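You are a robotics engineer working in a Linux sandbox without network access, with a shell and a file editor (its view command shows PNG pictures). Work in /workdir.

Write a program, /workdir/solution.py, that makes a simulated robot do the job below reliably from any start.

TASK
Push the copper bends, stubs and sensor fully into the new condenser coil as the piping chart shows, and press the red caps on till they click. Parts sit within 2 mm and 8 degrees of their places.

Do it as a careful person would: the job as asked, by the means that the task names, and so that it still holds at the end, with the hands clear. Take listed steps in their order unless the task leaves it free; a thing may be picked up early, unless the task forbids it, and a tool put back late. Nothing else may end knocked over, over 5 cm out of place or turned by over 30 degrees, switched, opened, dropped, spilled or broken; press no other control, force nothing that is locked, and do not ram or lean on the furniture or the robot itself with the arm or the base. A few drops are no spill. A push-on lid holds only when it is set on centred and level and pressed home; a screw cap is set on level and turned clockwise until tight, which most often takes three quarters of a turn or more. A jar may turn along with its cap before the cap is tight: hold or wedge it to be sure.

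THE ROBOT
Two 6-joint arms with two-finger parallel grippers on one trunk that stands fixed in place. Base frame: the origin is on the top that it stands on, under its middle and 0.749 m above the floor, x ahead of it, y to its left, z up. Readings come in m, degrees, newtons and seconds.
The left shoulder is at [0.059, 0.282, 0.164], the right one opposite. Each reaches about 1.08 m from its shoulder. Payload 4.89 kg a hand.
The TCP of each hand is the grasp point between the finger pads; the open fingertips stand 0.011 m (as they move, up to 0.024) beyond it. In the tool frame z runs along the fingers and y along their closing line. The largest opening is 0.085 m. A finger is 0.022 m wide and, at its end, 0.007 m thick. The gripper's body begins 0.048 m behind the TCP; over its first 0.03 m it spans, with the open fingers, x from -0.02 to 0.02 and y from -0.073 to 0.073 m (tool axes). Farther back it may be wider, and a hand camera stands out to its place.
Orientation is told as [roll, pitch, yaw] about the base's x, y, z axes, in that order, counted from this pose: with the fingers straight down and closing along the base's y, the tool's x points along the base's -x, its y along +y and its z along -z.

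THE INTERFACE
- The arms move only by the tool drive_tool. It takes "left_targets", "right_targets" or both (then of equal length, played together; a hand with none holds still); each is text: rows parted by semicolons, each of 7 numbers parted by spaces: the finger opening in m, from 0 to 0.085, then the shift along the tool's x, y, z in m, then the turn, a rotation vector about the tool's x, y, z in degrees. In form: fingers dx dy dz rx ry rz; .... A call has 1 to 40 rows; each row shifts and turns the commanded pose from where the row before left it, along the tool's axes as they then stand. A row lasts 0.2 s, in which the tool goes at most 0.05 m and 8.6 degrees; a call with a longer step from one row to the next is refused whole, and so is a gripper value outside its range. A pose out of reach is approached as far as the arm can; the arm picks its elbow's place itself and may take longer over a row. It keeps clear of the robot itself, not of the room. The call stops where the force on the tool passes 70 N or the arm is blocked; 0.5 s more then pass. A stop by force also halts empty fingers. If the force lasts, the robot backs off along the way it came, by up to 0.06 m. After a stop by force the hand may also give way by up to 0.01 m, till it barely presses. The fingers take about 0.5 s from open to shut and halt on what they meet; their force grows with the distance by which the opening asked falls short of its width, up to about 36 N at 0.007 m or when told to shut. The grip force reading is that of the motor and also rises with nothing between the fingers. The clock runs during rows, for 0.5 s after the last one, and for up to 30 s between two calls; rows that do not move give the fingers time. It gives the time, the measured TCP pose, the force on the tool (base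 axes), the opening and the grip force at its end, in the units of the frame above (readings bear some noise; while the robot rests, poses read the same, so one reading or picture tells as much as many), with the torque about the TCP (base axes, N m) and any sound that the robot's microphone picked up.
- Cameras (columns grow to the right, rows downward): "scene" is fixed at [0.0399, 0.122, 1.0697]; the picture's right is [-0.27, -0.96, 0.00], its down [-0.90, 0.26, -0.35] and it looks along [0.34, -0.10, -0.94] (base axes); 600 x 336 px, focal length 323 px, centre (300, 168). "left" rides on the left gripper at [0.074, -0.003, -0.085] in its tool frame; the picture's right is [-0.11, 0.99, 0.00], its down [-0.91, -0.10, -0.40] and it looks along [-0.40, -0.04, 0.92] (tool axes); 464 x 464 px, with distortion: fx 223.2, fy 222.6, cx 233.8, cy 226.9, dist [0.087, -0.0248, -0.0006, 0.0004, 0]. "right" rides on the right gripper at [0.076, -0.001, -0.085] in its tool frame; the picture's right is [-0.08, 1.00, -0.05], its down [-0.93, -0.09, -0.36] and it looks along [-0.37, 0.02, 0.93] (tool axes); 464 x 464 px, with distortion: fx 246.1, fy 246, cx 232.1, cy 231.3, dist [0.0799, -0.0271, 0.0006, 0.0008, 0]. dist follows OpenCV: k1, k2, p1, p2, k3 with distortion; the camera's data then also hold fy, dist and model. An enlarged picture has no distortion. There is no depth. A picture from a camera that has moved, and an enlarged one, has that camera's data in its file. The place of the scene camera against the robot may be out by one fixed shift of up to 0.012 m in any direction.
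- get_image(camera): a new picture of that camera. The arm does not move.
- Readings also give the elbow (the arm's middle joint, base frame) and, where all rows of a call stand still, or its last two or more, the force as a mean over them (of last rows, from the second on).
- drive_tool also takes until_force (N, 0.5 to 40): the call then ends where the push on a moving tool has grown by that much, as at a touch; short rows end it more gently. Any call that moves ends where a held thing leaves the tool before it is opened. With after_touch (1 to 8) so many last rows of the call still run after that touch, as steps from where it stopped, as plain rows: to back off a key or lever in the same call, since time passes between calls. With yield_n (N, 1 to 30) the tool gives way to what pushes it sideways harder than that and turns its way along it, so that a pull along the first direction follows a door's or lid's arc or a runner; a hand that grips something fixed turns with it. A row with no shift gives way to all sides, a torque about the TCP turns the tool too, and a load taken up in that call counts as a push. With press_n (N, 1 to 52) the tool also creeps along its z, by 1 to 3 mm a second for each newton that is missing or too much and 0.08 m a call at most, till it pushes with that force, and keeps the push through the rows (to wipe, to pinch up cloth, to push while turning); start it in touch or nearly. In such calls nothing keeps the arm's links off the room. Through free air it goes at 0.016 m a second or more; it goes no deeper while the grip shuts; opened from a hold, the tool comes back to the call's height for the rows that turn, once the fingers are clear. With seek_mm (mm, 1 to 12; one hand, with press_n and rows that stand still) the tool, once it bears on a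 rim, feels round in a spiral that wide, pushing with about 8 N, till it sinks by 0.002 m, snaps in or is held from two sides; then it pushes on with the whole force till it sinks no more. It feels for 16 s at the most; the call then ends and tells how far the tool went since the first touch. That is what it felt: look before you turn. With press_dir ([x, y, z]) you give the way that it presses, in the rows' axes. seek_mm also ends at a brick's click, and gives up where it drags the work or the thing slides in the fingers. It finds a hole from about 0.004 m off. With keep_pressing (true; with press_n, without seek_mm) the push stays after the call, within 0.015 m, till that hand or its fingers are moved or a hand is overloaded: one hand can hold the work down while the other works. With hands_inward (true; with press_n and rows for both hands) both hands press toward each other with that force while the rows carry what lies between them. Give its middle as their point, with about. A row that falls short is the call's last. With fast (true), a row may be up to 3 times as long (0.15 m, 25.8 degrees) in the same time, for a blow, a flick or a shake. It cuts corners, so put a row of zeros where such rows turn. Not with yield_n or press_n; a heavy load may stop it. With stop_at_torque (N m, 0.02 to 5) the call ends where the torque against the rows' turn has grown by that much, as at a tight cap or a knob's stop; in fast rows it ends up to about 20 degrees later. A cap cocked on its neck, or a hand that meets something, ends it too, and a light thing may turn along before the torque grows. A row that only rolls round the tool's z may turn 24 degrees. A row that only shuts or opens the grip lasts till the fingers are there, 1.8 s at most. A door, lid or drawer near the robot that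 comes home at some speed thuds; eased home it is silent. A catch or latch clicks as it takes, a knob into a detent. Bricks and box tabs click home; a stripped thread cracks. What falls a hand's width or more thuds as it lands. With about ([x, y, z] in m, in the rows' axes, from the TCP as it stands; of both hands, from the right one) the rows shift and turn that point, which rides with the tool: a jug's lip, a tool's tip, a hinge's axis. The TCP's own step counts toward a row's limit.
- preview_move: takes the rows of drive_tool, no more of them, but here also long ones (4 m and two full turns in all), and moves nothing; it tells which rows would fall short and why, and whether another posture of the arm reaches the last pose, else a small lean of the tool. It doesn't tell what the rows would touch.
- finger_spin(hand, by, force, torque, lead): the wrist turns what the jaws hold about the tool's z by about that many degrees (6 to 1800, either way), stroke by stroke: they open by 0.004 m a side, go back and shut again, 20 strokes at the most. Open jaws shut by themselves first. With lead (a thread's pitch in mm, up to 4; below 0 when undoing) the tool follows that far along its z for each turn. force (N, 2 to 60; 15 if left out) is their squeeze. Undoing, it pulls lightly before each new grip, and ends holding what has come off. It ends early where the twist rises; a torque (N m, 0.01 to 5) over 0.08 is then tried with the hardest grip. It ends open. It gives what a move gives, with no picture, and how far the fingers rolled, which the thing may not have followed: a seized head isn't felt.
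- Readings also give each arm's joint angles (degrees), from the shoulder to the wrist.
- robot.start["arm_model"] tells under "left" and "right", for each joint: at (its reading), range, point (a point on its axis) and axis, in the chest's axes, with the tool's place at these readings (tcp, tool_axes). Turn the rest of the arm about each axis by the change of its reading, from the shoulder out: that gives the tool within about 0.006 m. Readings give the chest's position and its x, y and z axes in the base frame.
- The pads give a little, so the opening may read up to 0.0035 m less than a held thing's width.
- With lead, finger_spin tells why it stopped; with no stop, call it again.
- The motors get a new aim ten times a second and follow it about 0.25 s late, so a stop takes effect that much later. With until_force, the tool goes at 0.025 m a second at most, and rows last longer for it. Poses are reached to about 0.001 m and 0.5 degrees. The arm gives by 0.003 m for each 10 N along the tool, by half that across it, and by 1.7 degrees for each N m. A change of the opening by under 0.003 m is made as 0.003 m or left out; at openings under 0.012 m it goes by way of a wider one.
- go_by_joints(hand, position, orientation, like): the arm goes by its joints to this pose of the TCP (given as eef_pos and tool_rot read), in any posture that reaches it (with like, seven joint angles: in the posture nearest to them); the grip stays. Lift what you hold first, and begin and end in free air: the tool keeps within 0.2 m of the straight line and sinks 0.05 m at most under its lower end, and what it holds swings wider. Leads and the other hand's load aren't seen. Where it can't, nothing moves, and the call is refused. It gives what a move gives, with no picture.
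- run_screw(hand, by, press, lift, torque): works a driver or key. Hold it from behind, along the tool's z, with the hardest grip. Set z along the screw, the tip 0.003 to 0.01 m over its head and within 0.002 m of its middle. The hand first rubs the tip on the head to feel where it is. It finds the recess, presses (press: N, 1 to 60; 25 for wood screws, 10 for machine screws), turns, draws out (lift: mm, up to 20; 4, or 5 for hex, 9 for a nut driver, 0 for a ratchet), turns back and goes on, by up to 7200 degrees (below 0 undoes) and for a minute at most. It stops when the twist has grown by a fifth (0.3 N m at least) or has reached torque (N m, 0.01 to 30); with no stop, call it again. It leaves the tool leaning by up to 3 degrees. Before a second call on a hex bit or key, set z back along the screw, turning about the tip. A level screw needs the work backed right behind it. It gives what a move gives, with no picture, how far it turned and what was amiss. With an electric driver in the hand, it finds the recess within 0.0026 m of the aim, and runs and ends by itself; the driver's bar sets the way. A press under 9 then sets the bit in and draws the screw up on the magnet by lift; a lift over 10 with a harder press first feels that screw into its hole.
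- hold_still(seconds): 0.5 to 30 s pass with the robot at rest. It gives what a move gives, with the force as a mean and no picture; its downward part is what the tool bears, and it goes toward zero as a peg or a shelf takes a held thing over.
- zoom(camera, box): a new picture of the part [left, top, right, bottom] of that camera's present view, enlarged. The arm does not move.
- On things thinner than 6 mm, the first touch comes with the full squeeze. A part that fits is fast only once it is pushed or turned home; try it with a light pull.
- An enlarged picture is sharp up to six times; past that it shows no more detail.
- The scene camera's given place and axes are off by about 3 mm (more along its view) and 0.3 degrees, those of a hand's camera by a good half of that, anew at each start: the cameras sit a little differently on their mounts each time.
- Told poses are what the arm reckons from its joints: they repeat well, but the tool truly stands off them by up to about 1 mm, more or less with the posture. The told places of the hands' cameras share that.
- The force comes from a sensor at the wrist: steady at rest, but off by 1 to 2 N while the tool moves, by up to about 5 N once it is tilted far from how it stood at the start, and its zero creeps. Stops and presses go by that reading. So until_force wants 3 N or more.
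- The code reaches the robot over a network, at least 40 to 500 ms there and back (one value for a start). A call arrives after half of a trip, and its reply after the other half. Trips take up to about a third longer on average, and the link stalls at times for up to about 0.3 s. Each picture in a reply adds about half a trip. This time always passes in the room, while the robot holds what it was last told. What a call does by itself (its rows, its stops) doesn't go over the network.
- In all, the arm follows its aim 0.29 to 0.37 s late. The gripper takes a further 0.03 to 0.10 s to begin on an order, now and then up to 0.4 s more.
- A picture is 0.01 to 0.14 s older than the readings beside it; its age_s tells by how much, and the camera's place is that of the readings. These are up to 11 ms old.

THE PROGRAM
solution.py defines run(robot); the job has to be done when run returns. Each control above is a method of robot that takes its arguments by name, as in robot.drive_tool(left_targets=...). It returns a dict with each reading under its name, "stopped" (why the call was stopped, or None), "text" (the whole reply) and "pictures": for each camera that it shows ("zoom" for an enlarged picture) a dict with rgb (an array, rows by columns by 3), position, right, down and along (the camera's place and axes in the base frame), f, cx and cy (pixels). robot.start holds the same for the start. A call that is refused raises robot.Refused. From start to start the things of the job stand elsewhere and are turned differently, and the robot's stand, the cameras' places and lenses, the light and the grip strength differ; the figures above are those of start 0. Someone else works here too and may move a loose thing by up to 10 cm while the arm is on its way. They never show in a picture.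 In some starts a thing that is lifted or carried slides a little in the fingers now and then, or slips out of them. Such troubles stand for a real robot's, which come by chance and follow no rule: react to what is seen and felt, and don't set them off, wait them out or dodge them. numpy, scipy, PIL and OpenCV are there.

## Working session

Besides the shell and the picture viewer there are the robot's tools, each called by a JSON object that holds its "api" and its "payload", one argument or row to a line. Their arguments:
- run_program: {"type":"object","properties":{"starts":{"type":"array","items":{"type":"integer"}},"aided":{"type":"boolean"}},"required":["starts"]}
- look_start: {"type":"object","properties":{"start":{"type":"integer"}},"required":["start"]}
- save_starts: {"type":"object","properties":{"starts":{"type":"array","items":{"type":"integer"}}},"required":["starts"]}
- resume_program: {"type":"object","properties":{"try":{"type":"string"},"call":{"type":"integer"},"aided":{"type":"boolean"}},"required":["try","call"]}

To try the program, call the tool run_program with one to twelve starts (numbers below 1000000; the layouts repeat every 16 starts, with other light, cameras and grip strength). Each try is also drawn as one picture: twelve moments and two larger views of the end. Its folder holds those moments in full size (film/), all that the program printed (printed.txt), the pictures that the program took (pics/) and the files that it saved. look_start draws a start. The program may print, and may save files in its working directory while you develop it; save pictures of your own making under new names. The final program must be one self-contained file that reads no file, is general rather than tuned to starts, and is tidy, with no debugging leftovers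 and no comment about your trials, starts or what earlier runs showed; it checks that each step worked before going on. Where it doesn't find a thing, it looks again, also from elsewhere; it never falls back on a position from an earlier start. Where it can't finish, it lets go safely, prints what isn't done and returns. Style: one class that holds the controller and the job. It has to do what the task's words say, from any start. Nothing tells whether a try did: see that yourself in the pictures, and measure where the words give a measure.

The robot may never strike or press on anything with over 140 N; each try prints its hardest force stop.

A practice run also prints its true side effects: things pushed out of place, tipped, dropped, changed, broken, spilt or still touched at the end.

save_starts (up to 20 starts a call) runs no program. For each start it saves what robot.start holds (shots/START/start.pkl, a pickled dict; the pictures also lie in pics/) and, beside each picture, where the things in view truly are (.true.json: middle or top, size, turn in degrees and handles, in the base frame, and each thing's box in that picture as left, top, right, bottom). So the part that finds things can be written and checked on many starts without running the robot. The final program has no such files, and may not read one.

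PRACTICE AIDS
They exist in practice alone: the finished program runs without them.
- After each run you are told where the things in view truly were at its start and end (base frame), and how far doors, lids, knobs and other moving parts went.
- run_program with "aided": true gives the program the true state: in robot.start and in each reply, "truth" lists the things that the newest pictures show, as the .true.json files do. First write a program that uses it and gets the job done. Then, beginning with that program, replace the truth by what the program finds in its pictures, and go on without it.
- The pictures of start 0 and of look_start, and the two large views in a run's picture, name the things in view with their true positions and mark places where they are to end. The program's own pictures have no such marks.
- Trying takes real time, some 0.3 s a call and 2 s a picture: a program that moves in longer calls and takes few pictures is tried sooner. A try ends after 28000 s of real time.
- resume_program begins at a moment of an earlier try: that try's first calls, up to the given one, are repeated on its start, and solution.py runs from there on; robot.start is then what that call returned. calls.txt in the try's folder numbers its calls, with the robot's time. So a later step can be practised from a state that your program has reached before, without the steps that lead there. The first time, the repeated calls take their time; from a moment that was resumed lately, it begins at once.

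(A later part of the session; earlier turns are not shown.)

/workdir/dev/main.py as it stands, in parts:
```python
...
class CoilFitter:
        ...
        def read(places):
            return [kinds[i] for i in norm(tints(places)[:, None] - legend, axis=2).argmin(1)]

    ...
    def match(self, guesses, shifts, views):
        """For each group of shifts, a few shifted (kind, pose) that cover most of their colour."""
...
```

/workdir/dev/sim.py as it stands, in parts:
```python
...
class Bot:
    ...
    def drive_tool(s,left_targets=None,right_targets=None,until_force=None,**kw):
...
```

```bash
cd /workdir && sed -n 1410,1885p solution.py
```

```text
            self.slides[hand].append((self.middle(fit) - self.middle(held))[2])
        held.pose, held.measured = raised(fit.pose, -np.median(self.slides[hand])), True

    # ------------------------------------------------------------------ choosing grips

    def grips(self, kind, frame):
        """The ways to take a resting part by either hand, cheapest first."""
        found = []
        for cost, hold, point, width in holds(kind, self.scale):
            tool = frame @ hold
            if abs(tool[2, 1]) > 0.35 or tool[2, 2] > -0.45:
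                continue
            cost += 3 * (1 + tool[2, 2]) + 3 * abs(tool[2, 1])
            for hand in SIDE:
                joints = joints_for(hand, tool)
                if joints is not None:
                    strain = abs(joints[5] - joints[0]) / 300 + max(75 - joints[2], 0) / 12
                    on_its_side = SIDE[hand] * (tool[1, 3] + self.work[1, 3] / 2)
                    price = cost + strain - 3 * on_its_side + 0.3 * (hand != self.worker)
                    grip = SimpleNamespace(hand=hand, tool=tool, hold=inv(hold), point=point, drift=(0, 0),
                                           width=width, gap=round(width + JAW_SPARE, 3))
                    grip.cost = price + 3 * sum(alike(grip, other) for other in self.tried)
                    found.append(grip)
        return sorted(found, key=lambda grip: grip.cost)

    @staticmethod
    def way_out(choice):
        """Poses on the way up from a grip: between the jaws at first, then drifting as it says."""
        start = 0.012 * (np.array([0, 0, 1]) - choice.tool[2, 1] * choice.tool[:3, 1])
        return [choice.tool] + [pose(start + height * np.r_[choice.drift, 1]) @ choice.tool
                                for height in (0, 0.012, 0.028, 0.048)]

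    def room(self, choice, solids, need=LEAST_ROOM):
        """The least clearance on the way to and from a grip, or one that is less than needed."""
        joints = joints_for(choice.hand, choice.tool)
        least = -1.0 if joints is None else 0.002 * abs(joints - JOINT_RANGE).min()
        for tool in self.way_out(choice):
            if least >= need:
                least = min(least, self.clearance(choice.hand, tool, choice.gap, solids))
        return least

    def eased(self, grip, kind, solids):
        """The grip turned and shifted a little, to where it has most room."""
        pad, pinch = pose(apply(grip.hold, grip.point)), pose(grip.point)
        on_a_round = kind not in SPAN or grip.point[0] != 0
        limits = [20 * on_a_round, 10, 0.003, 0.8, 0.8]

        def altered(amounts):
            spin, pitch, aside, *drift = np.tanh(amounts) * limits
            hold = (pad @ pose((aside, 0, 0), (0, pitch, 0)) @ inv(pad) @ grip.hold
                    @ pinch @ pose(turn=(0, 0, spin)) @ inv(pinch))
            changes = {"tool": grip.tool @ grip.hold @ inv(hold), "hold": hold, "drift": drift}
            return SimpleNamespace(**{**vars(grip), **changes})

        def crowding(amounts):
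            way = self.way_out(altered(amounts))
            rooms = [self.clearance(grip.hand, tool, grip.gap, solids) for tool in way]
            return np.logaddexp.reduce(np.array(rooms) / -0.001) + 0.02 * amounts @ amounts

        simplex = np.vstack([np.zeros(5), 0.4 * np.eye(5)])
        return altered(minimize(crowding, simplex[0], method="Nelder-Mead",
                                options={"initial_simplex": simplex, "maxfev": 120}).x)

    def tight_grips(self, kind, grips, solids):
        """The roomiest of these grips that are unlike each other, each eased."""
        chosen = []
        for grip in sorted(grips, key=lambda grip: -self.clearance(grip.hand, grip.tool, grip.gap, solids)):
            if len(chosen) < 14 and not any(alike(grip, other) for other in chosen):
                chosen.append(grip)
        return sorted((self.eased(grip, kind, solids) for grip in chosen), key=lambda grip: grip.cost)

    def cheapest(self, choices, solids, need=LEAST_ROOM, usable=None):
        """Of choices sorted by cost, the best once lack of room is counted in; None if none fits."""
        best, least = None, np.inf
        for choice in choices:
            if choice.cost >= least:
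                break
            room = self.room(choice, solids, need)
            cost = choice.cost + 3 * max(1 - room / 0.008, 0) ** 2
            if room >= need and cost < least and (usable is None or usable(choice)):
                best, least = choice, cost
        return best

    def placings(self, grip, targets, lean):
        """The tool poses that put a gripped part at these (cost, pose, slot), cheapest first."""
        found, offset = [], inv(grip.hold)
        for cost, frame, slot in targets:
            tool = raised(frame @ offset, 0 if slot else 0.002)
            steep = -tool[2, 2] > math.cos(math.radians(lean)) and abs(tool[2, 1]) < 0.2
            joints = joints_for(grip.hand, tool) if steep else None
            if joints is not None:
                price = cost + abs(joints[5] - joints[0]) / 200 + abs(joints[4] - 90) / 60
                found.append(SimpleNamespace(hand=grip.hand, tool=tool, pose=frame, slot=slot, cost=price,
                                             drift=(0, 0), gap=round(grip.width + 0.007, 3)))
        return sorted(found, key=lambda placing: placing.cost)

    def way_in(self, search, grip, need=LEAST_ROOM):
        """How a part so gripped goes into an open slot, or None."""
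        targets = [(-6 * SIDE[grip.hand] * slot.pose[1, 3], self.seat(grip.hand, slot) @ spin, slot)
                   for slot in self.open_slots(search.kind) for spin in self.shape(search.kind).spins]
        return self.cheapest(self.placings(grip, targets, 56), search.solids, need)

    def free_spots(self, solids):
        """A few roomy places on the bench, each with the room round it."""
        spots = apply(self.work, lattice(np.arange(-0.14, 0.25, 0.02), np.arange(-0.36, 0.41, 0.02), 0))
        worth, found = np.minimum(distances(spots, solids), 0.09), []
        worth[norm(abs(spots[:, :2]) - abs(SHOULDER[:2]), axis=1) < 0.27] = 0
        while worth.max() > 0.04 and len(found) < 6:
            found.append((spots[worth.argmax()], worth.max()))
            worth[norm(spots - found[-1][0], axis=1) < 0.12] = 0
        return found

    def leading_on(self, search, choices, need, key, onward):
        """The cheapest choice from which there is a way onward; each key is looked into only once."""
        def usable(choice):
            if key(choice) not in search.known:
                search.known[key(choice)] = onward(choice)
            return search.known[key(choice)]

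        hopeful = (choice for choice in choices if search.known.get(key(choice), True))
        return self.cheapest(hopeful, search.solids, need, usable)

    def way_down(self, search, grip, moves, need=LEAST_ROOM):
        """How to set a gripped part on free bench, so many moves from its slot (0: anyhow), or None."""
        kind, body = search.kind, self.shape(search.kind)
        if moves == 0:
            height = max(apply(grip.hold, body.skin)[:, 2].max(), fingertip(0) + 0.002)
            stances = [pose((0, 0, height), turn) @ DOWN @ grip.hold for turn in ALL_ROUND[::2]]
        else:
            stances = [pose(turn=turn) for turn in ALL_ROUND[::2]]
            stances += [lying @ spin for lying in self.stances(kind, 45)[-8:] for spin in body.spins]
        here = self.aim[grip.hand][:3, 3]
        targets = [(norm(spot - here) - 20 * room - 4 * stance[2, 2], pose(spot) @ stance, None)
                   for spot, room in search.spots for stance in stances]

        def onward(rest):
            return moves == 0 or self.way_up(search, self.grips(kind, rest.pose), moves, search.spare)

        return self.leading_on(search, self.placings(grip, targets, 68), need,
                               lambda rest: (moves, signature(kind, rest.pose)), onward)

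    def way_up(self, search, grips, moves, need=LEAST_ROOM):
        """The best of the grips from which a resting part gets into a slot in so many moves, or None."""
        def onward(grip):
            if moves == 1:
                return self.way_in(search, grip, search.spare / 3)
            return self.way_down(search, grip, moves - 1, search.spare)

        return self.leading_on(search, grips, need,
                               lambda grip: (moves, signature(search.kind, grip.hold), grip.hand), onward)

    def searches(self, kind, solids):
        """Searches for a way into a slot, with their numbers of moves: first those with room to spare."""
        roomy, tight = (SimpleNamespace(kind=kind, solids=solids, spots=self.free_spots(solids),
                                        spare=spare, known={}) for spare in (0.0075, 0.003))
        return (roomy, 1), (roomy, 2), (tight, 1), (roomy, 3), (tight, 2)

    def plan_grip(self, part):
        """The grip with which a resting part's way into a slot begins, or None."""
        solids, grips = self.obstacles(but=part), self.grips(part.kind, part.pose)
        searches = self.searches(part.kind, solids)
        best = self.way_up(searches[0][0], grips, 1, 0.003)
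        if best is None:
            grips = sorted(grips + self.tight_grips(part.kind, grips, solids), key=lambda grip: grip.cost)
        for search, moves in searches:
            best = best or self.way_up(search, grips, moves)
        return best

    def touches(self, skin, solids):
        """Ways to lay the shut fingertips on top of these points, with their room; the steepest first."""
        offsets = skin - skin[:, None]
        crest = skin[~((norm(offsets[..., :2], axis=2) < 0.01) & (offsets[..., 2] > 0.001)).any(1)]
        found = []

        def add(angles):
            lean, towards, yaw = angles
            leaning = pose(self.random.choice(crest), (0, 0, towards)) @ pose(turn=(lean, 0, 0))
            tool = leaning @ downward((0, 0, 0), yaw)
            tool = tool @ pose((*np.tanh(10 * tool[2, :2]) * [0.011, 0.007], -fingertip(0)))
            for hand in SIDE:
                room = self.clearance(hand, tool, 0, solids)
                found.append(SimpleNamespace(hand=hand, tool=tool, angles=angles, room=room))

        for angles in self.random.uniform(0, (60, 360, 360), (3000, 3)):
            add(angles)
        for spread in (8, 4):
            for touch in sorted(found, key=lambda touch: -touch.room)[:40] * 20:
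                add(self.random.normal(touch.angles, spread))
        return sorted(found, key=lambda touch: touch.angles[0])

    def plan_drag(self, part):
        """How shut fingertips can draw a part towards open bench: the hand, its pose and the shift."""
        solids, skin = self.obstacles(but=part), apply(part.pose, self.shape(part.kind).skin[::5])

        def crowding(shift):
            gaps = [distances(skin + share * shift, solids).min() for share in (0.2, 0.4, 0.7, 1)]
            headroom = distances(skin + shift + [0, 0, 0.08], solids).min()
            return -20 * min(min(gaps) + 0.001, 0) - min(gaps[-1], 0.02) - headroom

        touches = self.touches(skin, solids)
        shifts = sorted((pose(turn=turn)[:3, 0] * 0.04 for turn in ALL_ROUND), key=crowding)[:6]
        for need, shift, touch in itertools.product((0.003, LEAST_ROOM), shifts, touches):
            way = (pose(share * step) @ touch.tool
                   for share in (1, 0.5) for step in (shift, shift + [0, 0, 0.04]))
            if touch.room > need and all(self.clearance(touch.hand, tool, 0, solids) > need for tool in way):
                return touch.hand, touch.tool, shift
        raise RuntimeError(f"the {NAME[part.kind]} cannot be reached where it is")

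    # ------------------------------------------------------------------ handling one part

    def spans(self, hand, width):
        return -0.0035 < self.state[hand + "_opening"] - width < 0.005

    def check_grip(self):
        hand, held = self.worker, self.held
        fallen = "left the tool" in str(self.state["stopped"])
        if self.spans(hand, held.width) and not fallen:
            return
        self.aim = {either: self.tool(either) for either in SIDE}
        held.width = self.state[hand + "_opening"]
        if fallen or held.width < 0.003:
            self.held = None
            # It may have dropped into a slot right below; pressing there will tell.
            for slot in self.open_slots(held.kind):
                slot.filled = norm((self.seat(hand, slot) - self.aim[hand] @ held.pose)[:2, 3]) < 0.01
        raise self.missing(f"the {NAME[held.kind]} has slipped")

    def pick(self, part, grip):
        hand, solids = grip.hand, self.obstacles(but=part)
        self.worker = hand
        self.tried.append(grip)
        self.set_gap(hand, grip.gap)
        self.travel(hand, self.way_out(grip)[-1], [grip.tool])
        view = self.look_down(hand, self.middle(part), 0.05)
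        frame = self.refine(part.kind, part.pose, [view], np.array([0.002, 0.002, 1e-5, 0.01, 0.01, 1]))
        if len(self.edges(part.kind, frame, view, 0.002)[0]) < 25:
            frame = part.pose
        elif self.sharpness(part.kind, frame, [view]) < 0.35:
            raise self.missing(f"the {NAME[part.kind]} is no longer where it was")
        way = [frame @ inv(part.pose) @ tool for tool in self.way_out(grip)]
        part.blocked = not self.follow(hand, way[-2::-1], until_force=10)
        if part.blocked:
            raise RuntimeError(f"the fingers met something on their way to the {NAME[part.kind]}")
        self.set_gap(hand, 0)
        if not self.spans(hand, grip.width):
            self.set_gap(hand, grip.gap)
            raise self.missing(f"the fingers missed the {NAME[part.kind]}")
        self.held = SimpleNamespace(kind=part.kind, pose=inv(self.tool(hand)) @ frame, width=grip.width,
                                    measured=False)
        self.parts = [other for other in self.parts if other is not part]
        load, gap = self.load(hand), round(grip.width, 3)

        def lift(shift):
            return [pose((*shift, 0)) @ tool for tool in way[1:]]

        def ease(shift):
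            room = min(self.clearance(hand, tool, gap, solids, load=load) for tool in lift(shift)[1:])
            return min(room, 0.005) - norm(shift) / 10

        shift = max(lattice((0, -0.006, 0.006), (0, -0.006, 0.006)), key=ease)
        self.go(hand, raised(way[0], 0.003), *lift(shift))

    def drag(self, part):
        """Slides a part out of a corner or a heap in which the fingers cannot close on it."""
        hand, tool, shift = self.plan_drag(part)
        self.set_gap(hand, 0)
        self.travel(hand, raised(pose(shift) @ tool, 0.04), [tool])
        zero = self.force(hand)
        if self.follow(hand, [raised(pose(0.2 * shift) @ tool, 0.02), raised(tool, 0.004)], until_force=5):
            self.feel_down(hand, raised(tool, -0.005), 3)
        self.press(hand, zero + 6)
        self.follow(hand, [pose(shift) @ self.aim[hand]], 0.003, until_force=15)
        self.back_off(hand, 0.04)
        self.mishaps.append(self.middle(part))
        part.pose, part.examined, part.blocked = pose(0.7 * shift) @ part.pose, False, False

    def let_go(self, hand, gap, height):
        self.set_gap(hand, gap)
        self.held = None
        self.back_off(hand, height)

    def set_down(self, rest):
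        hand, kind = rest.hand, self.held.kind
        self.travel(hand, raised(rest.tool, 0.05), [rest.tool])
        self.go(hand, raised(rest.tool, 0.003), until_force=8)
        self.feel_down(hand, raised(rest.tool, -0.007), 3)
        self.parts.append(loose_part(kind, rest.pose, 1.0))
        self.let_go(hand, rest.gap + 0.006, 0.06)

    def insert(self, placing):
        """Leads the part in as far as its tight fit and lets go; False if it would not enter."""
        hand, tool, depth = placing.hand, placing.tool, DEPTH[placing.slot.kind]
        above = raised(tool, depth + 0.03)
        self.travel(hand, above, [tool])
        # A cap is let go just short of its catch: held, it would click too high; stuck sooner, it is cocked.
        lowest, highest = (0.003, 0.004) if placing.slot.kind == "cap" else (-0.007, depth - 0.003)

        def push(force):
            goal = raised(self.aim[hand], tool[2, 3] - self.aim[hand][2, 3] + lowest)
            return self.feel_down(hand, goal, force) + lowest

        if self.follow(hand, [raised(tool, depth + 0.002)], until_force=8):
            left = push(8)
            if left > 0.004:
                left = push(16)
            if abs(left - depth) < 0.003:
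                way = [float(v) for v in -self.aim[hand][2, :3]]
                self.drive(hand, [STILL] * 3, press_n=18, press_dir=way, seek_mm=4)
                self.aim[hand] = self.tool(hand)
                left = push(16)
            if depth - 0.0045 < left < depth - 0.0015:
                left = push(30)
            if -0.003 < left < highest:
                placing.slot.filled = True
                crown = placing.pose[2, 3] + HEIGHT[placing.slot.kind]
                self.let_go(hand, placing.gap, crown + fingertip(0) + 0.022 - tool[2, 3])
                return True
        self.back_off(hand, above[2, 3] - self.aim[hand][2, 3], 0.01)
        return False

    def press_home(self, hand, slot):
        """Presses on the part with the shut fingertips, and checks how deep it then sits."""
        top = apply(self.seat(hand, slot), (0, 0, HEIGHT[slot.kind] * self.scale + fingertip(0)))
        yaw = turn_of(self.seat(hand, slot))[2]
        hover, solids = DEPTH[slot.kind] + 0.004, self.obstacles()
        tools = [downward(top + [0, 0, hover], yaw + turn) for turn in range(0, 360, 15)]
        # To press, the arm aims deeper than it gets, and it takes no aim that is too close to itself.
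        choices = [(3 * (self.clearance(hand, raised(tool, -hover - 0.022), 0, trunk()) < 0), tool)
                   for tool in tools]

        def has_room_below(tool):
            return self.clearance(hand, raised(tool, 0.004 - hover), 0, solids) > 0.002

        above = self.easiest(hand, choices, 0, 0.008, has_room_below)
        self.set_gap(hand, 0)
        self.travel(hand, above, [raised(above, -hover)])
        zero = self.force(hand)
        self.follow(hand, [raised(above, -hover - 0.004)], 0.0025, until_force=5)
        proud = self.tool(hand)[2, 3] - top[2]
        caps_home = sum(other.home for other in self.slots if other.kind == "cap")
        for force in PRESS_FORCES:
            if not slot.home and -0.0025 < proud < DEPTH[slot.kind] - 0.002:
                proud = self.press(hand, zero + force) - top[2]
                clicked = slot.kind != "cap" or self.clicks > caps_home
                slot.home = clicked and -0.0025 < proud < SEATED_WITHIN
        self.back_off(hand, 0.05)
        slot.filled = proud > -0.0025
        if not slot.filled:
            raise self.missing(f"no {NAME[slot.kind]} is felt at {slot.label}")
        if not slot.home:
            raise RuntimeError(f"the {NAME[slot.kind]} at {slot.label} does not go home")

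    def present_grip(self):
        return SimpleNamespace(hand=self.worker, hold=self.held.pose, width=self.held.width)

    def handle(self, part, kinds):
        """Brings a part into its slot, or to a free spot where it can be gripped better."""
        grip = self.cheapest(self.grips(part.kind, part.pose), self.obstacles(but=part))
        hand = grip.hand if grip else "left" if part.pose[1, 3] > 0 else "right"
        second_opinion = self.failures(self.middle(part)) == 1 and not self.outlying(part)
        self.examine(OTHER[hand] if second_opinion else hand, part)
        if part.kind not in kinds or not self.open_slots(part.kind):
            return
        grip = None if part.blocked and part.quality < 0.75 else self.plan_grip(part)
        if grip is None:
            self.drag(part)
            return
        self.pick(part, grip)
        search, _ = self.searches(part.kind, self.obstacles())[0]
        for _ in range(3):
            self.measure_held(self.worker)
            placing = self.way_in(search, self.present_grip())
            if placing is None:
                break
            if self.insert(placing):
                self.press_home(self.worker, placing.slot)
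                return
        self.put_aside()

    def put_aside(self):
        searches = self.searches(self.held.kind, self.obstacles())
        for search, moves in (*searches[:3], (searches[0][0], 0)):
            rest = self.way_down(search, self.present_grip(), moves)
            if rest:
                self.set_down(rest)
                return
        raise RuntimeError(f"there is no room to set the {NAME[self.held.kind]} down")

    def recover(self):
        """After a step that failed: lifts the hands out of the work and frees them."""
        for hand in SIDE:
            if self.tool(hand)[2, 3] < self.work[2, 3] + 0.2:
                self.follow(hand, [raised(self.aim[hand], 0.05)], 0.02, until_force=20)
        if self.held is not None:
            self.put_aside()

    # ------------------------------------------------------------------ the job

    def prepare(self):
        for hand in SIDE:
            x, y, z = self.aim[hand][:3, 3]
            self.go(hand, raised(self.aim[hand], max(0.38 - z, 0)), downward((min(x, 0.45), y, 0.38)))
        coil = self.find_coil()
        for hand in ("right", "left"):
            self.place_coil(hand, coil)
            coil = self.calibrate(hand, coil)
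        self.worker = "left"
        self.read_chart()

    def attempt(self, step, *arguments):
        try:
            step(*arguments)
            return True
        except (RuntimeError, ValueError, cv2.error) as trouble:
            print("Setback:", trouble)
            return False

    def failures(self, place):
        return sum(norm(place - mishap) < 0.02 for mishap in self.mishaps)

    def next_step(self, kinds, thorough):
        """The step that brings this stage on, its arguments and its place; None if there is none.

        A thorough search also takes a close look at what seemed to be parts of other kinds.
        """
        for slot in self.slots:
            place = (self.work @ slot.pose)[:3, 3]
            if slot.kind in kinds and slot.filled and not slot.home and self.failures(place) < 3:
                hands = sorted(SIDE, key=lambda hand: -SIDE[hand] * place[1])
                return self.press_home, (hands[self.failures(place) % 2], slot), place
        wanted = [kind for kind in kinds if self.open_slots(kind)]
        choice = [part for part in self.parts if part.quality > 0 and self.failures(self.middle(part)) < 3
                  and part.kind in (wanted if part.examined else NAME if thorough else kinds)]
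        if not wanted or not choice:
            return None
        part = min(choice, key=lambda part: 2 * self.failures(self.middle(part)) + (part.pose[2, 2] < 0.9)
                   + 5 * max(0.6 - part.quality, 0) + 2 * self.outlying(part)
                   - SIDE[self.worker] * part.pose[1, 3])
        return self.handle, (part, kinds), self.middle(part)

    def do_stage(self, kinds):
        slots = [slot for slot in self.slots if slot.kind in kinds and not slot.home]
        self.mishaps, self.tried, searches = [], [], 0
        for _ in range(45 + 4 * len(slots)):
            if self.held is not None:
                self.attempt(self.recover)
                continue
            wanted = any(self.open_slots(kind) for kind in kinds)
            if wanted and not self.surveyed:
                self.attempt(self.survey)
            found = self.next_step(kinds, searches == 2)
            if found is None:
                if not wanted or searches == 3:
                    return
                searches, self.surveyed = searches + 1, False
            elif not self.attempt(found[0], *found[1]):
                self.mishaps.append(found[2])
                self.attempt(self.recover)

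    def run(self):
        if self.attempt(self.prepare):
            for kinds in STAGES:
                self.do_stage(kinds)
        self.attempt(self.recover)
        for hand in SIDE:
            self.attempt(self.park, hand)
        undone = [f"{NAME[slot.kind]} at {slot.label}" for slot in self.slots if not slot.home]
        if undone or not self.slots:
            print("Not done:", ", ".join(undone) or "no part is fitted")
        else:
            print("All parts are pressed home.")


def run(robot):
    CoilFitter(robot).run()
```

View /workdir/runs/064_start138/pics/338_zoom.png

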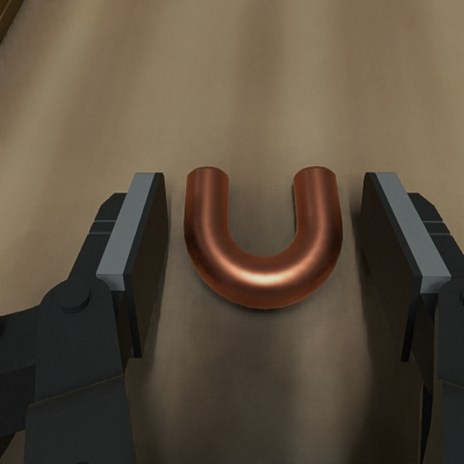

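View /workdir/runs/064_start138/pics/336_right.png

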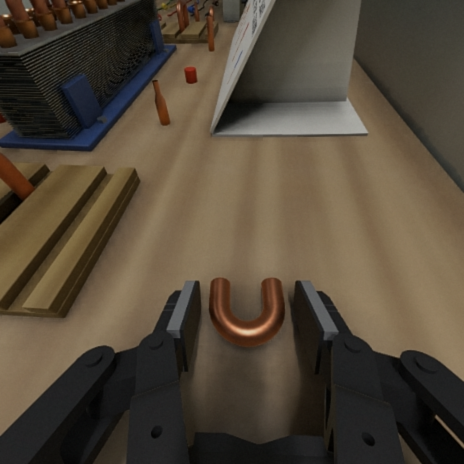

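```bash
cd /workdir && sed -n 612,760p solution.py; cat dev/build.sh; wc -l dev/hooks.py; cat dev/hooks.py | head -150
```

```text
    # ------------------------------------------------------------------ moving

    def tool(self, hand):
        frame = pose(self.state[hand + "_eef_pos"])
        frame[:3, :3] = Rotation.from_euler("xyz", self.state[hand + "_tool_rot"], True).as_matrix()
        return frame @ DOWN

    def joints(self, hand):
        return np.delete(self.state[hand + "_joint angles"], 2)

    def stands_at(self, hand, goal):
        miss = inv(goal) @ self.tool(hand)
        return norm(miss[:3, 3]) < 0.004 and norm(turn_of(miss)) < 2

    def drive(self, hand, rows, **options):
        """Plays rows of shifts and turns; tells whether the call was stopped."""
        text = "; ".join(" ".join(f"{v:.6f}" for v in (self.gap[hand], *row)) for row in rows)
        try:
            self.state = self.robot.drive_tool(**{hand + "_targets": text}, **options)
        except self.robot.Refused as refusal:
            raise RuntimeError(f"a move was refused: {refusal}") from refusal
        heard = str(self.state.get("heard", ""))
        self.clicks += "snap" in heard or "click" in heard
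        if "the other arm" in self.state["text"]:
            self.hindered = hand
        if self.held is not None and self.gap[self.worker] == 0:
            self.check_grip()
        return bool(self.state["stopped"])

    def settle(self, hand, goal):
        """Lets a free hand catch up, then makes up a small miss; tells whether it was stopped."""
        for share in (0, 1):
            miss = inv(self.tool(hand)) @ goal
            free = norm(miss[:3, 3]) < 0.012 and norm(self.state[hand + "_wrist_force"]) < 7
            row = share * free * np.r_[miss[:3, 3], np.clip(turn_of(miss), -4, 4)]
            if not self.stands_at(hand, goal) and self.drive(hand, [row]):
                return True
        return False

    def follow(self, hand, way, step=0.048, **options):
        """Moves in straight lines through the poses; tells whether it got to the last."""
        poses = [self.aim[hand]]
        for goal in way:
            start, change = poses[-1], inv(poses[-1]) @ goal
            shift, turn = change[:3, 3], turn_of(change)
            count = int(max(norm(shift) / step, norm(turn) / 8.4)) + 1
            poses += [start @ pose(shift * i / count, turn * i / count) for i in range(1, count + 1)]
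        steps = [inv(a) @ b for a, b in zip(poses, poses[1:])]
        rows = [(*change[:3, 3], *turn_of(change)) for change in steps]
        stopped = any(self.drive(hand, rows[i:i + 40], **options) for i in range(0, len(rows), 40))
        if not (stopped or options):
            stopped = self.settle(hand, poses[-1])
        arrived = not stopped and self.stands_at(hand, poses[-1])
        miss = inv(poses[-1]) @ self.tool(hand)
        share = 0.0 if options and not stopped else 0.3 if arrived else 1.0
        self.aim[hand] = poses[-1] @ pose(share * miss[:3, 3], share * turn_of(miss))
        return arrived

    def go(self, hand, *way, **options):
        if not self.follow(hand, way, **options):
            raise RuntimeError(f"the {hand} hand was held up")

    def back_off(self, hand, height, step=0.02):
        """Rises out of a touch, after which the arm's aim has to be read anew."""
        goal = raised(self.aim[hand], height)
        self.follow(hand, [goal], step)
        if self.state["stopped"]:
            self.follow(hand, [goal], step, until_force=20)
        self.aim[hand] = self.tool(hand)

    def travel(self, hand, goal, onward=()):
        """Goes round all obstacles. Parks the other arm if it was or is in the way, here or onward."""
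        hindered, self.hindered, way = self.hindered == hand, None, None
        if not hindered and all(self.apart(hand, tool) > 0 for tool in onward):
            way = self.route(hand, goal) or self.route(hand, goal, 8)
        if way is None:
            self.park(OTHER[hand])
            way = self.route(hand, goal) or self.route(hand, goal, 25)
        if way is None:
            raise RuntimeError(f"the {hand} hand has no clear way")
        self.go(hand, *way)

    def park(self, hand):
        """Takes the arm out of the work, if there is a way."""
        goal = parking(hand, self.pan_limit[hand]).tool
        if not self.stands_at(hand, goal):
            way = self.route(hand, goal) or self.route(hand, goal, 25)
            if way is not None:
                self.go(hand, *way)

    def set_gap(self, hand, gap):
        gap = round(min(gap, WIDE), 3)
        if gap != self.gap[hand]:
            self.gap[hand] = gap
            if self.drive(hand, [STILL] * 2):
                self.aim[hand] = self.tool(hand)
                self.drive(hand, [STILL] * 2)

    def force(self, hand):
        return self.state[hand + "_wrist_force"][2]

    def press(self, hand, force):
        """Bears down until the wrist reads this force, aiming inwards as far as the arm yields outwards."""
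        inwards = unit((apply(MIRROR[hand], SHOULDER) - self.aim[hand][:3, 3]) * [1, 1, 0])
        way = (0.18 * inwards - [0, 0, 1]) @ self.aim[hand][:3, :3]
        lowest = self.tool(hand)[2, 3] - 0.021
        for gain in (0.75, 1, 1, 1, 1, 1, 1, 1):
            missing = force - self.force(hand)
            if missing < 2 or self.tool(hand)[2, 3] < lowest:
                break
            count = int(missing / 4) + 1
            row = (*gain * ARM_YIELD * missing / count * way, 0, 0, 0)
            if self.drive(hand, [row] * count + [STILL]):
                break
        self.aim[hand] = self.tool(hand)
        return self.aim[hand][2, 3]

    def feel_down(self, hand, goal, force):
        """Creeps to the goal or until it meets something; gives the height left to go."""
        self.follow(hand, [goal], 0.0012, until_force=force)
        return self.tool(hand)[2, 3] - goal[2, 3]

    def easiest(self, hand, choices, gap, room, test=None):
        """Of (cost, pose) choices, the cheapest to get to that leaves this much room."""
        now, solids, ranked = self.joints(hand), self.obstacles(), []
        for cost, tool in choices:
            joints = joints_for(hand, tool)
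            if joints is not None:
                ranked.append((cost + self.effort(now, joints), tool))
        for _, tool in sorted(ranked, key=lambda choice: choice[0]):
            if self.clearance(hand, tool, gap, solids) > room and (test is None or test(tool)):
                return tool
        raise RuntimeError(f"the {hand} hand has no room there")

    def visit(self, hand, frame, yaw=0.0, pitch=0.0):
        """Takes the open hand to a viewpoint, or as near to it as there is room; False if it cannot."""
        turned = downward((0, 0, 0), yaw, pitch)
        offsets = lattice((0, 0.04, 0.08, 0.14), np.arange(4) * 0.05 * SIDE[hand], (0, 0.03, 0.06))
        choices = [(8 * abs(offset).sum(), frame @ pose(offset, (0, 100 * offset[0], 0)) @ turned)
                   for offset in offsets]
        try:
            self.set_gap(hand, WIDE)
            self.travel(hand, self.easiest(hand, choices, WIDE, 0.02))
            return True
        except RuntimeError:
            return False

    # ------------------------------------------------------------------ taking pictures
#!/bin/bash
# build.sh [python statement appended]
cd /workdir; cat dev/main.py dev/hooks.py > solution.py; echo "$1" >> solution.py; python3 -m py_compile solution.py
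132 dev/hooks.py


# ---- development hooks (not part of the final program)
import pickle, time, traceback, copy
np.set_printoptions(precision=4, suppress=True, linewidth=220)
TN = {"short": "short return", "tall": "tall cross", "necked": "necked", "collared": "collared", "sensor": "coil sensor", "cap": "dust cap"}
LOG = []
MAXSET, MAXT = 14, 2000
INJECT = {}; FORCEDRAG = {}
def log(*a):
    LOG.append(' '.join(str(x) for x in a))
    open('log.txt', 'a').write(LOG[-1] + '\n')
def mm(v): return np.round(np.asarray(v) * 1000, 1)
class Rec:
    def __init__(s, r): s.r = r; s.start = r.start; s.Refused = r.Refused; s.truth = r.start.get('truth') or []; s.n = 0; s.pics = 0
    def __getattr__(s, name):
        def f(**kw):
            rep = getattr(s.r, name)(**kw); s.n += 1
            if name in ('zoom', 'get_image'): s.truth = rep.get('truth') or []; s.pics += 1
            if rep.get('stopped') and 'as much as was asked' not in rep['stopped']: log('   STOP call', s.n, rep['stopped'][:200])
            if name == 'drive_tool':
                ex = [l for l in rep['text'].split('\n') if not l.startswith(('left_', 'right_', 'right joints', 'left joints', 'chest', 't:', 'stopped', 'stops so far', 'hardest press'))]
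                if ex: log('   NOTE call', s.n, 't', rep['t'], str(ex)[:300])
            return rep
        return f
def slim(views): return [SimpleNamespace(**{k: ((v * 255).astype(np.uint8) if k == 'seen' else v) for k, v in vars(w).items() if k not in ('warm', 'red', 'blue', 'ground', 'warmth', 'light')}) for w in views]
class Dev(CoilFitter):
    k = 0
    def dump(s, tag, **kw):
        s.k += 1
        kw['self'] = {k: v for k, v in vars(s).items() if k != 'robot'}
        kw['self']['state'] = {k: v for k, v in s.state.items() if k != 'pictures'}
        kw['truth'] = s.robot.truth; kw['call'] = s.robot.n
        kw['self']['lens'] = {k: SimpleNamespace(**dict(vars(v), rgb=np.zeros(v.rgb.shape[:2] + (0,)))) for k, v in s.lens.items()}
        pickle.dump(kw, open('%03d_%s.pkl' % (s.k, tag), 'wb'))
    def true(s, kind, p):
        c = [t for t in s.robot.truth if TN[kind] in t['name']]
        if not c: return None
        t = min(c, key=lambda t: norm(np.array(t['centre']) - p))
        return t if norm(np.array(t['centre']) - p) < 0.03 else None
    def cmp(s, kind, T):
        p = apply(T, s.shape(kind).middle); t = s.true(kind, p)
        tilt = np.degrees(np.arccos(np.clip(T[2, 2], -1, 1))); yaw = np.degrees(np.arctan2(T[1, 0], T[0, 0]))
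        o = f'{kind} at {mm(p)} tilt {tilt:.1f}'
        if t: o += f' ERR {mm(p - t["centre"])} truetilt {t["tilt"]}' + (f' dyaw {(yaw - t["yaw"] + 90) % 180 - 90:.1f}' if kind in SPAN else '')
        return o
    def fit_coil(s, views, coil, rim_height=None):
        s.dump('coil', views=views, coil=coil, rim=rim_height)
        r = super().fit_coil(views, coil, rim_height); log('coil', r[0], mm(r[1][:3, 3]), turn_of(r[1]), rim_height); return r
    def locate_chart(s, view):
        s.dump('chart', views=[view]); r = super().locate_chart(view); log('chart', apply(inv(s.work), r[0][0, 9:12]), s.decode_chart(r[1]) is not None); return r
    def find_parts(s, views):
        s.dump('survey', views=slim(views)); t = time.process_time()
        r = super().find_parts(views)
        log('survey', s.k, 'call', s.robot.n, 'cpu %.1f' % (time.process_time() - t))
        for p in r: log('    S %.2f' % p.quality, s.cmp(p.kind, p.pose))
        return r
    def fit_held(s, views):
        r = super().fit_held(views); s.dump('held', views=slim(views), result=r); d = r.pose @ inv(s.held.pose)
        log('  held', s.k, 'q %.2f' % r.quality, 'foot moved', mm((r.pose - s.held.pose)[:3, 3]), np.round(turn_of(d), 1), s.cmp(r.kind, s.tool(s.worker) @ r.pose)); return r
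    def fit_resting(s, point, views):
        r = super().fit_resting(point, views); s.dump('fit', views=slim(views), point=point, result=r)
        log('  fit', s.k, len(views), 'q %.2f' % r.quality, s.cmp(r.kind, r.pose)); return r
    def handle(s, part, kinds):
        log('HANDLE', part.kind, mm(s.middle(part)), 'call', s.robot.n, 't', s.state['t'], 'cpu %.0f' % time.process_time())
        return super().handle(part, kinds)
    def pick(s, part, grip):
        log('  pick', grip.hand, 'w', mm(grip.width), 'cost %.1f' % grip.cost, 'tooltilt %.0f' % np.degrees(np.arccos(min(1, -grip.tool[2, 2]))), 'room', mm(s.room(grip, s.obstacles(but=part))), 'q', np.round(joints_for(grip.hand, grip.tool)), 'call', s.robot.n)
        super().pick(part, grip); log('  picked', mm(s.state[grip.hand + '_opening']), 't', s.state['t'])
    def measure_held(s, hand):
        k = s.held.kind; r = np.random.default_rng(int(s.state['t'] * 100))
        if INJECT.get(k) and not s.held.measured and r.random() < INJECT[k].pop():
            try: way = s.route(hand, s.easiest(hand, [(0, s.work @ downward((0.12, SIDE[hand] * .04, .24), y)) for y in (35, -35, 145, -145)], 0, .02)) or []
            except RuntimeError: way = []
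            way = way[:int(r.random() ** 2 * len(way))]
            while way and abs(apply(inv(s.work), way[-1][:3, 3])[0]) < .06 and abs(apply(inv(s.work), way[-1][:3, 3])[1]) < .22: way.pop()
            if way: s.go(hand, *way)
            w = s.held.width; s.held = None; s.set_gap(hand, w + .01); s.drive(hand, np.zeros((3, 6))); s.nset -= 1
            raise s.missing('INJECTED drop of ' + k + ' at %s' % mm(apply(inv(s.work), s.tool(hand)[:3, 3])))
        return super().measure_held(hand)
    def plan_drag(s, part):
        r = super().plan_drag(part); log('  DRAG', r[0], 'tooltilt %.0f' % np.degrees(np.arccos(min(1, -r[1][2, 2]))), mm(r[2]), 'call', s.robot.n); return r
    def plan_grip(s, part):
        if part.pose[2, 2] < .5 and FORCEDRAG.get(part.kind): FORCEDRAG[part.kind] -= 1; return None
        return super().plan_grip(part)
    def feel_down(s, hand, goal, force):
        r = super().feel_down(hand, goal, force); log('  feel', mm(s.tool(hand)[:3, 3] - (s.tgt if s.tgt is not None else goal)[:3, 3]), s.state[hand + '_wrist_force']); return r
    tgt = None
    def insert(s, placing):
        log('  insert', placing.slot.label, 'tooltilt %.0f' % np.degrees(np.arccos(min(1, -placing.tool[2, 2]))), 'room', mm(s.room(placing, s.obstacles())), 'call', s.robot.n); s.tgt = placing.tool
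        try: r = super().insert(placing)
        finally: s.tgt = None
        if not r: log('  INSERT FAILED')
        return r
    def set_down(s, rest):
        log('  SETDOWN', mm(rest.pose[:3, 3]), 'upright' if rest.pose[2, 2] > .9 else 'lying', 'call', s.robot.n); return super().set_down(rest)
    top = None
    def press(s, hand, force):
        a = s.tool(hand)[:3, 3]; c = s.clicks; r = super().press(hand, force)
        if s.top is not None: log('  press', s.pk, hand, 'from', mm(a - s.top), 'to', mm(s.tool(hand)[:3, 3] - s.top), s.state[hand + '_wrist_force'], 'click' if s.clicks > c else '')
        return r
    def press_home(s, hand, slot):
        s.top = apply(s.seat(hand, slot), (0, 0, HEIGHT[slot.kind] * s.scale + fingertip(0))); s.pk = slot.kind
        try: return super().press_home(hand, slot)
        finally: s.top = None
    nset = 0
    def attempt(s, step, *a):
        if s.nset > MAXSET or s.state['t'] > MAXT: raise KeyError('abort')
        try: step(*a); return True
        except (RuntimeError, ValueError, cv2.error) as e:
            s.nset += 1
            log('SETBACK', e, 'call', s.robot.n, 't', s.state['t'], [f.name for f in traceback.extract_tb(e.__traceback__)][1:]); s.dump('setback'); return False
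    def final(s):
        if not s.robot.truth or not s.slots: return
        seen = {}
        for h, y in (('left', 0.1), ('right', -0.1)):
            s.set_gap(h, WIDE); s.travel(h, s.work @ downward((0.0, y, 0.25)))
            for dy in (-0.05, 0.05):
                s.look(h, apply(s.work, (0, y + dy, 0.1)), 0.08)
                for i, sl in enumerate(s.slots):
                    t = s.true(sl.kind, apply(s.work @ sl.pose, s.shape(sl.kind).middle))
                    if t: seen[i] = t
        for i, sl in enumerate(s.slots):
            t = seen.get(i)
            log('FINAL', sl.kind, sl.label, *((mm(t['centre'] - apply(s.work @ sl.pose, s.shape(sl.kind).middle)), t['tilt'], t['foot_top_z']) if t else ['MISSING']))
def run(robot):
    t = time.time(); d = Dev(Rec(robot))
    try:
        d.run(); log('END', sum(s.home for s in d.slots), 'calls', d.robot.n, 'pics', d.robot.pics, 't', d.state['t'], 'real %.0f cpu %.0f' % (time.time() - t, time.process_time()))
        d.final()
    except Exception:
        log(traceback.format_exc()); print('CRASH'); d.dump('crash')
```

```bash
cd /workdir && cmp solution.py dev/main_v16.py && cat > solution.py <<'EOF'
def run(robot):
    def show(tag, r):
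        print(tag, r["t"], r["right_eef_pos"], r["right_tool_rot"], "open", r["right_opening"], "grip", r["right_grip_force"], r["right_wrist_force"], r.get("heard"), r["stopped"])
        p = robot.get_image(camera="right")
        for t in p.get("truth") or []:
            if "short" in t["name"] and t["centre"][1] < -0.38:
                print("     ", t["centre"], t["yaw"], t["tilt"])
    for gap in (0.047, 0.044, 0.040, 0.036, 0.0):
        show(gap, robot.drive_tool(right_targets="; ".join([f"{gap} 0 0 0 0 0 0"] * 2)))
    show("lift", robot.drive_tool(right_targets="; ".join(["0 0.0087 0 -0.0049 0 0 0"] * 4)))
EOF
```

```text
(no output)
```

{"api": "resume_program", "payload": {
  "try": "062_start138",
  "call": 291,
  "aided": true
}}

```text
start 138: the program ran to its end; ended at 576 s after 12 calls; force stops 0; side effects: none; picture: runs/065_start138/film.png
truly, at the start (base frame, m): short return bend middle [0.451, 0.28, 0.014], turned 93.0 degrees; short return bend middle [0.508, 0.159, 0.014], turned -53.0 degrees; short return bend middle [0.35, 0.272, 0.014], turned -65.0 degrees; short return bend middle [0.422, -0.036, 0.014], turned -13.0 degrees; short return bend middle [0.228, -0.192, 0.014], turned -154.0 degrees; short return bend middle [0.455, -0.209, 0.014], turned -118.0 degrees; short return bend middle [0.385, -0.295, 0.001], turned 84.0 degrees; short return bend middle [0.175, -0.539, 0.014], turned -141.0 degrees; tall crossover bend middle [0.394, 0.162, 0.03], turned -94.0 degrees; necked liquid stub middle [0.414, 0.256, 0.017], turned -122.0 degrees; collared gas stub middle [0.465, 0.03, 0.02], turned -80.0 degrees; tall crossover bend middle [0.348, -0.453, 0.03], turned -94.0 degrees; necked liquid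 stub middle [0.427, -0.28, 0.017], turned 42.0 degrees; collared gas stub middle [0.319, -0.572, 0.02], turned 23.0 degrees; blue coil sensor middle [0.225, -0.042, 0.016], turned 146.0 degrees; red dust cap middle [0.221, -0.271, 0.004], turned 121.0 degrees
truly, at the end (base frame, m): short return bend middle [0.451, 0.28, 0.014], turned 93.0 degrees; short return bend middle [0.323, -0.014, 0.099], turned 86.0 degrees; short return bend middle [0.339, 0.024, 0.099], turned -34.0 degrees; short return bend middle [0.314, -0.314, 0.099], turned -34.0 degrees; short return bend middle [0.324, -0.176, 0.099], turned -154.0 degrees; short return bend middle [0.33, -0.277, 0.099], turned -94.0 degrees; short return bend middle [0.471, -0.47, 0.001], turned 93.0 degrees; short return bend middle [0.321, -0.222, 0.099], turned -34.0 degrees; tall crossover bend middle [0.394, 0.162, 0.03], turned -94.0 degrees; necked liquid stub middle [0.414, 0.256, 0.017], turned -122.0 degrees; collared gas stub middle [0.465, 0.03, 0.02], turned -80.0 degrees; tall crossover bend middle [0.348, -0.453, 0.03], turned -94.0 degrees; necked liquid stub middle [0.427, -0.28, 0.017], turned 42.0 degrees; collared gas stub middle [0.319, -0.572, 0.02], turned 23.0 degrees; blue coil sensor middle [0.225, -0.042, 0.016], turned 146.0 degrees; red dust cap middle [0.221, -0.271, 0.004], turned 121.0 degrees
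0.047 568.1 [0.5208, -0.5309, 0.0173] [1.0, 60.9, -89.2] open 0.0476 grip 0.0 [-5.2, 0.8, 3.7] None None
      [0.52, -0.52, 0.001] 0.0 90
0.044 569.4 [0.5208, -0.5309, 0.0173] [1.0, 60.9, -89.2] open 0.0445 grip 0.0 [-5.2, 0.6, 3.8] None None
      [0.52, -0.52, 0.001] 0.0 90
0.04 571.2 [0.5209, -0.531, 0.0173] [1.1, 60.9, -89.2] open 0.0428 grip 18.1 [-5.3, 0.6, 4.3] None None
      [0.52, -0.52, 0.001] 0.0 90
0.036 572.5 [0.5209, -0.5311, 0.0174] [1.1, 60.9, -89.2] open 0.0428 grip 23.9 [-5.1, 0.5, 4.4] None None
      [0.52, -0.52, 0.001] 0.0 90
0.0 573.8 [0.5209, -0.5311, 0.0174] [1.1, 60.9, -89.2] open 0.0428 grip 39.7 [-5.3, 0.4, 4.3] None None
      [0.521, -0.52, 0.001] 0.0 90
lift 575.3 [0.5204, -0.5313, 0.0564] [1.2, 60.6, -89.2] open 0.0 grip 32.9 [-5.4, 0.7, 3.7] None stopped in row 4 (right hand): the held thing left the tool; the commanded pose is now the measured one
      [0.471, -0.47, 0.001] 93.0 90
```

```bash
cd /workdir && cp dev/main_v16.py solution.py && cmp solution.py runs/062_start131/solution.py && echo restored; d=$(ls -d runs/* | tail -1); echo $d; cat $d/printed.txt
```

```text
restored
runs/065_start138
0.047 568.1 [0.5208, -0.5309, 0.0173] [1.0, 60.9, -89.2] open 0.0476 grip 0.0 [-5.2, 0.8, 3.7] None None
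      [0.52, -0.52, 0.001] 0.0 90
0.044 569.4 [0.5208, -0.5309, 0.0173] [1.0, 60.9, -89.2] open 0.0445 grip 0.0 [-5.2, 0.6, 3.8] None None
      [0.52, -0.52, 0.001] 0.0 90
0.04 571.2 [0.5209, -0.531, 0.0173] [1.1, 60.9, -89.2] open 0.0428 grip 18.1 [-5.3, 0.6, 4.3] None None
      [0.52, -0.52, 0.001] 0.0 90
0.036 572.5 [0.5209, -0.5311, 0.0174] [1.1, 60.9, -89.2] open 0.0428 grip 23.9 [-5.1, 0.5, 4.4] None None
      [0.52, -0.52, 0.001] 0.0 90
0.0 573.8 [0.5209, -0.5311, 0.0174] [1.1, 60.9, -89.2] open 0.0428 grip 39.7 [-5.3, 0.4, 4.3] None None
      [0.521, -0.52, 0.001] 0.0 90
lift 575.3 [0.5204, -0.5313, 0.0564] [1.2, 60.6, -89.2] open 0.0 grip 32.9 [-5.4, 0.7, 3.7] None stopped in row 4 (right hand): the held thing left the tool; the commanded pose is now the measured one
      [0.471, -0.47, 0.001] 93.0 90
```

```bash
cd /workdir && cat > dev/pickstats.py <<'EOF'
import glob, re, collections
S = collections.defaultdict(lambda: [0, []])
for f in sorted(glob.glob('runs/*/log.txt')):
    L = open(f).read().split('\n'); kind = None; tilt = None
    for i, l in enumerate(L):
        m = re.match(r'\s+fit \d+ \d+ q \S+ (\w+) at .* tilt ([\d.]+)', l)
        if m: kind, tilt = m.group(1), float(m.group(2))
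        m = re.match(r'\s+pick (\w+) w ([\d.]+) cost (\S+) tooltilt (\d+)', l)
        if m and kind:
            out = None
            for k in L[i + 1:]:
                if k.startswith('HANDLE'): break
                if k.startswith('SETBACK') and 'INJECTED' not in k: out = k[8:45]; break
            w = float(m.group(2)); tt = int(round(int(m.group(4)) / 15) * 15)
            key = (kind, 'lying' if tilt > 45 else 'up', 'wide' if w > 30 else 'narrow', tt)
            S[key][0] += 1
            if out and ('missed' in out or 'slipped' in out): S[key][1].append(f.split('/')[1] + ':' + ('miss' if 'missed' in out else 'slip'))
for k in sorted(S): print(k, S[k][0], len(S[k][1]), S[k][1][-6:])
EOF
python3 dev/pickstats.py
```

```text
('cap', 'lying', 'narrow', 0) 2 0 []
('cap', 'lying', 'narrow', 15) 3 1 ['015_start20:slip']
('cap', 'lying', 'narrow', 30) 3 0 []
('cap', 'lying', 'narrow', 45) 13 1 ['054_start122:slip']
('cap', 'lying', 'narrow', 60) 3 0 []
('cap', 'up', 'narrow', 0) 114 1 ['061_start122:slip']
('cap', 'up', 'narrow', 15) 49 2 ['014_start31:miss', '054_start122:miss']
('cap', 'up', 'narrow', 30) 15 0 []
('cap', 'up', 'narrow', 45) 3 0 []
('collared', 'lying', 'narrow', 0) 1 0 []
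('collared', 'lying', 'narrow', 15) 3 0 []
('collared', 'lying', 'narrow', 30) 2 0 []
('collared', 'lying', 'narrow', 45) 8 0 []
('collared', 'lying', 'narrow', 60) 4 0 []
('collared', 'up', 'narrow', 0) 167 5 ['014_start21:miss', '014_start26:slip', '016_start24:slip', '027_start75:slip', '027_start88:slip']
('collared', 'up', 'narrow', 15) 16 0 []
('collared', 'up', 'narrow', 30) 1 0 []
('necked', 'lying', 'narrow', 0) 4 0 []
('necked', 'lying', 'narrow', 15) 5 1 ['016_start21:miss']
('necked', 'lying', 'narrow', 30) 2 0 []
('necked', 'lying', 'narrow', 45) 8 2 ['015_start20:slip', '015_start21:slip']
('necked', 'lying', 'narrow', 60) 3 0 []
('necked', 'up', 'narrow', 0) 161 3 ['016_start21:slip', '017_start32:slip', '018_start47:slip']
('necked', 'up', 'narrow', 15) 28 1 ['014_start20:slip']
('necked', 'up', 'narrow', 30) 5 0 []
('sensor', 'lying', 'narrow', 0) 9 1 ['060_start122:slip']
('sensor', 'lying', 'narrow', 15) 1 1 ['060_start122:slip']
('sensor', 'lying', 'narrow', 30) 5 0 []
('sensor', 'lying', 'narrow', 45) 6 1 ['060_start122:miss']
('sensor', 'lying', 'narrow', 60) 3 1 ['054_start122:slip']
('sensor', 'lying', 'wide', 15) 3 0 []
('sensor', 'lying', 'wide', 30) 1 0 []
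('sensor', 'lying', 'wide', 45) 1 0 []
('sensor', 'up', 'narrow', 0) 94 1 ['050_start122:slip']
('sensor', 'up', 'narrow', 15) 12 0 []
('short', 'lying', 'narrow', 0) 1 0 []
('short', 'lying', 'narrow', 15) 7 0 []
('short', 'lying', 'narrow', 45) 5 1 ['030_start103:slip']
('short', 'lying', 'wide', 0) 24 2 ['014_start20:slip', '021_start68:miss']
('short', 'lying', 'wide', 15) 14 3 ['016_start28:slip', '021_start69:slip', '035_start103:slip']
('short', 'lying', 'wide', 30) 18 2 ['014_start20:miss', '014_start21:slip']
('short', 'lying', 'wide', 45) 43 5 ['016_start29:miss', '030_start103:slip', '035_start103:miss', '050_start125:slip', '050_start39:slip']
('short', 'lying', 'wide', 60) 33 3 ['014_start18:slip', '014_start21:slip', '015_start21:slip']
('short', 'up', 'narrow', 0) 646 14 ['030_start103:slip', '033_start111:slip', '035_start103:slip', '050_start32:slip', '050_start32:slip', '050_start32:slip']
('short', 'up', 'narrow', 15) 110 2 ['033_start111:slip', '050_start39:slip']
('short', 'up', 'narrow', 30) 66 1 ['035_start111:slip']
('short', 'up', 'narrow', 45) 13 0 []
('short', 'up', 'wide', 0) 18 2 ['021_start68:slip', '021_start68:slip']
('short', 'up', 'wide', 15) 2 0 []
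('short', 'up', 'wide', 30) 6 0 []
('short', 'up', 'wide', 45) 9 0 []
('tall', 'lying', 'narrow', 45) 2 0 []
('tall', 'lying', 'wide', 0) 3 0 []
('tall', 'lying', 'wide', 15) 1 0 []
('tall', 'lying', 'wide', 30) 4 0 []
('tall', 'lying', 'wide', 60) 5 0 []
('tall', 'up', 'narrow', 0) 198 8 ['014_start23:slip', '014_start27:slip', '014_start27:slip', '017_start35:slip', '018_start47:slip', '027_start93:slip']
('tall', 'up', 'narrow', 15) 5 1 ['016_start28:slip']
('tall', 'up', 'wide', 30) 2 0 []
```

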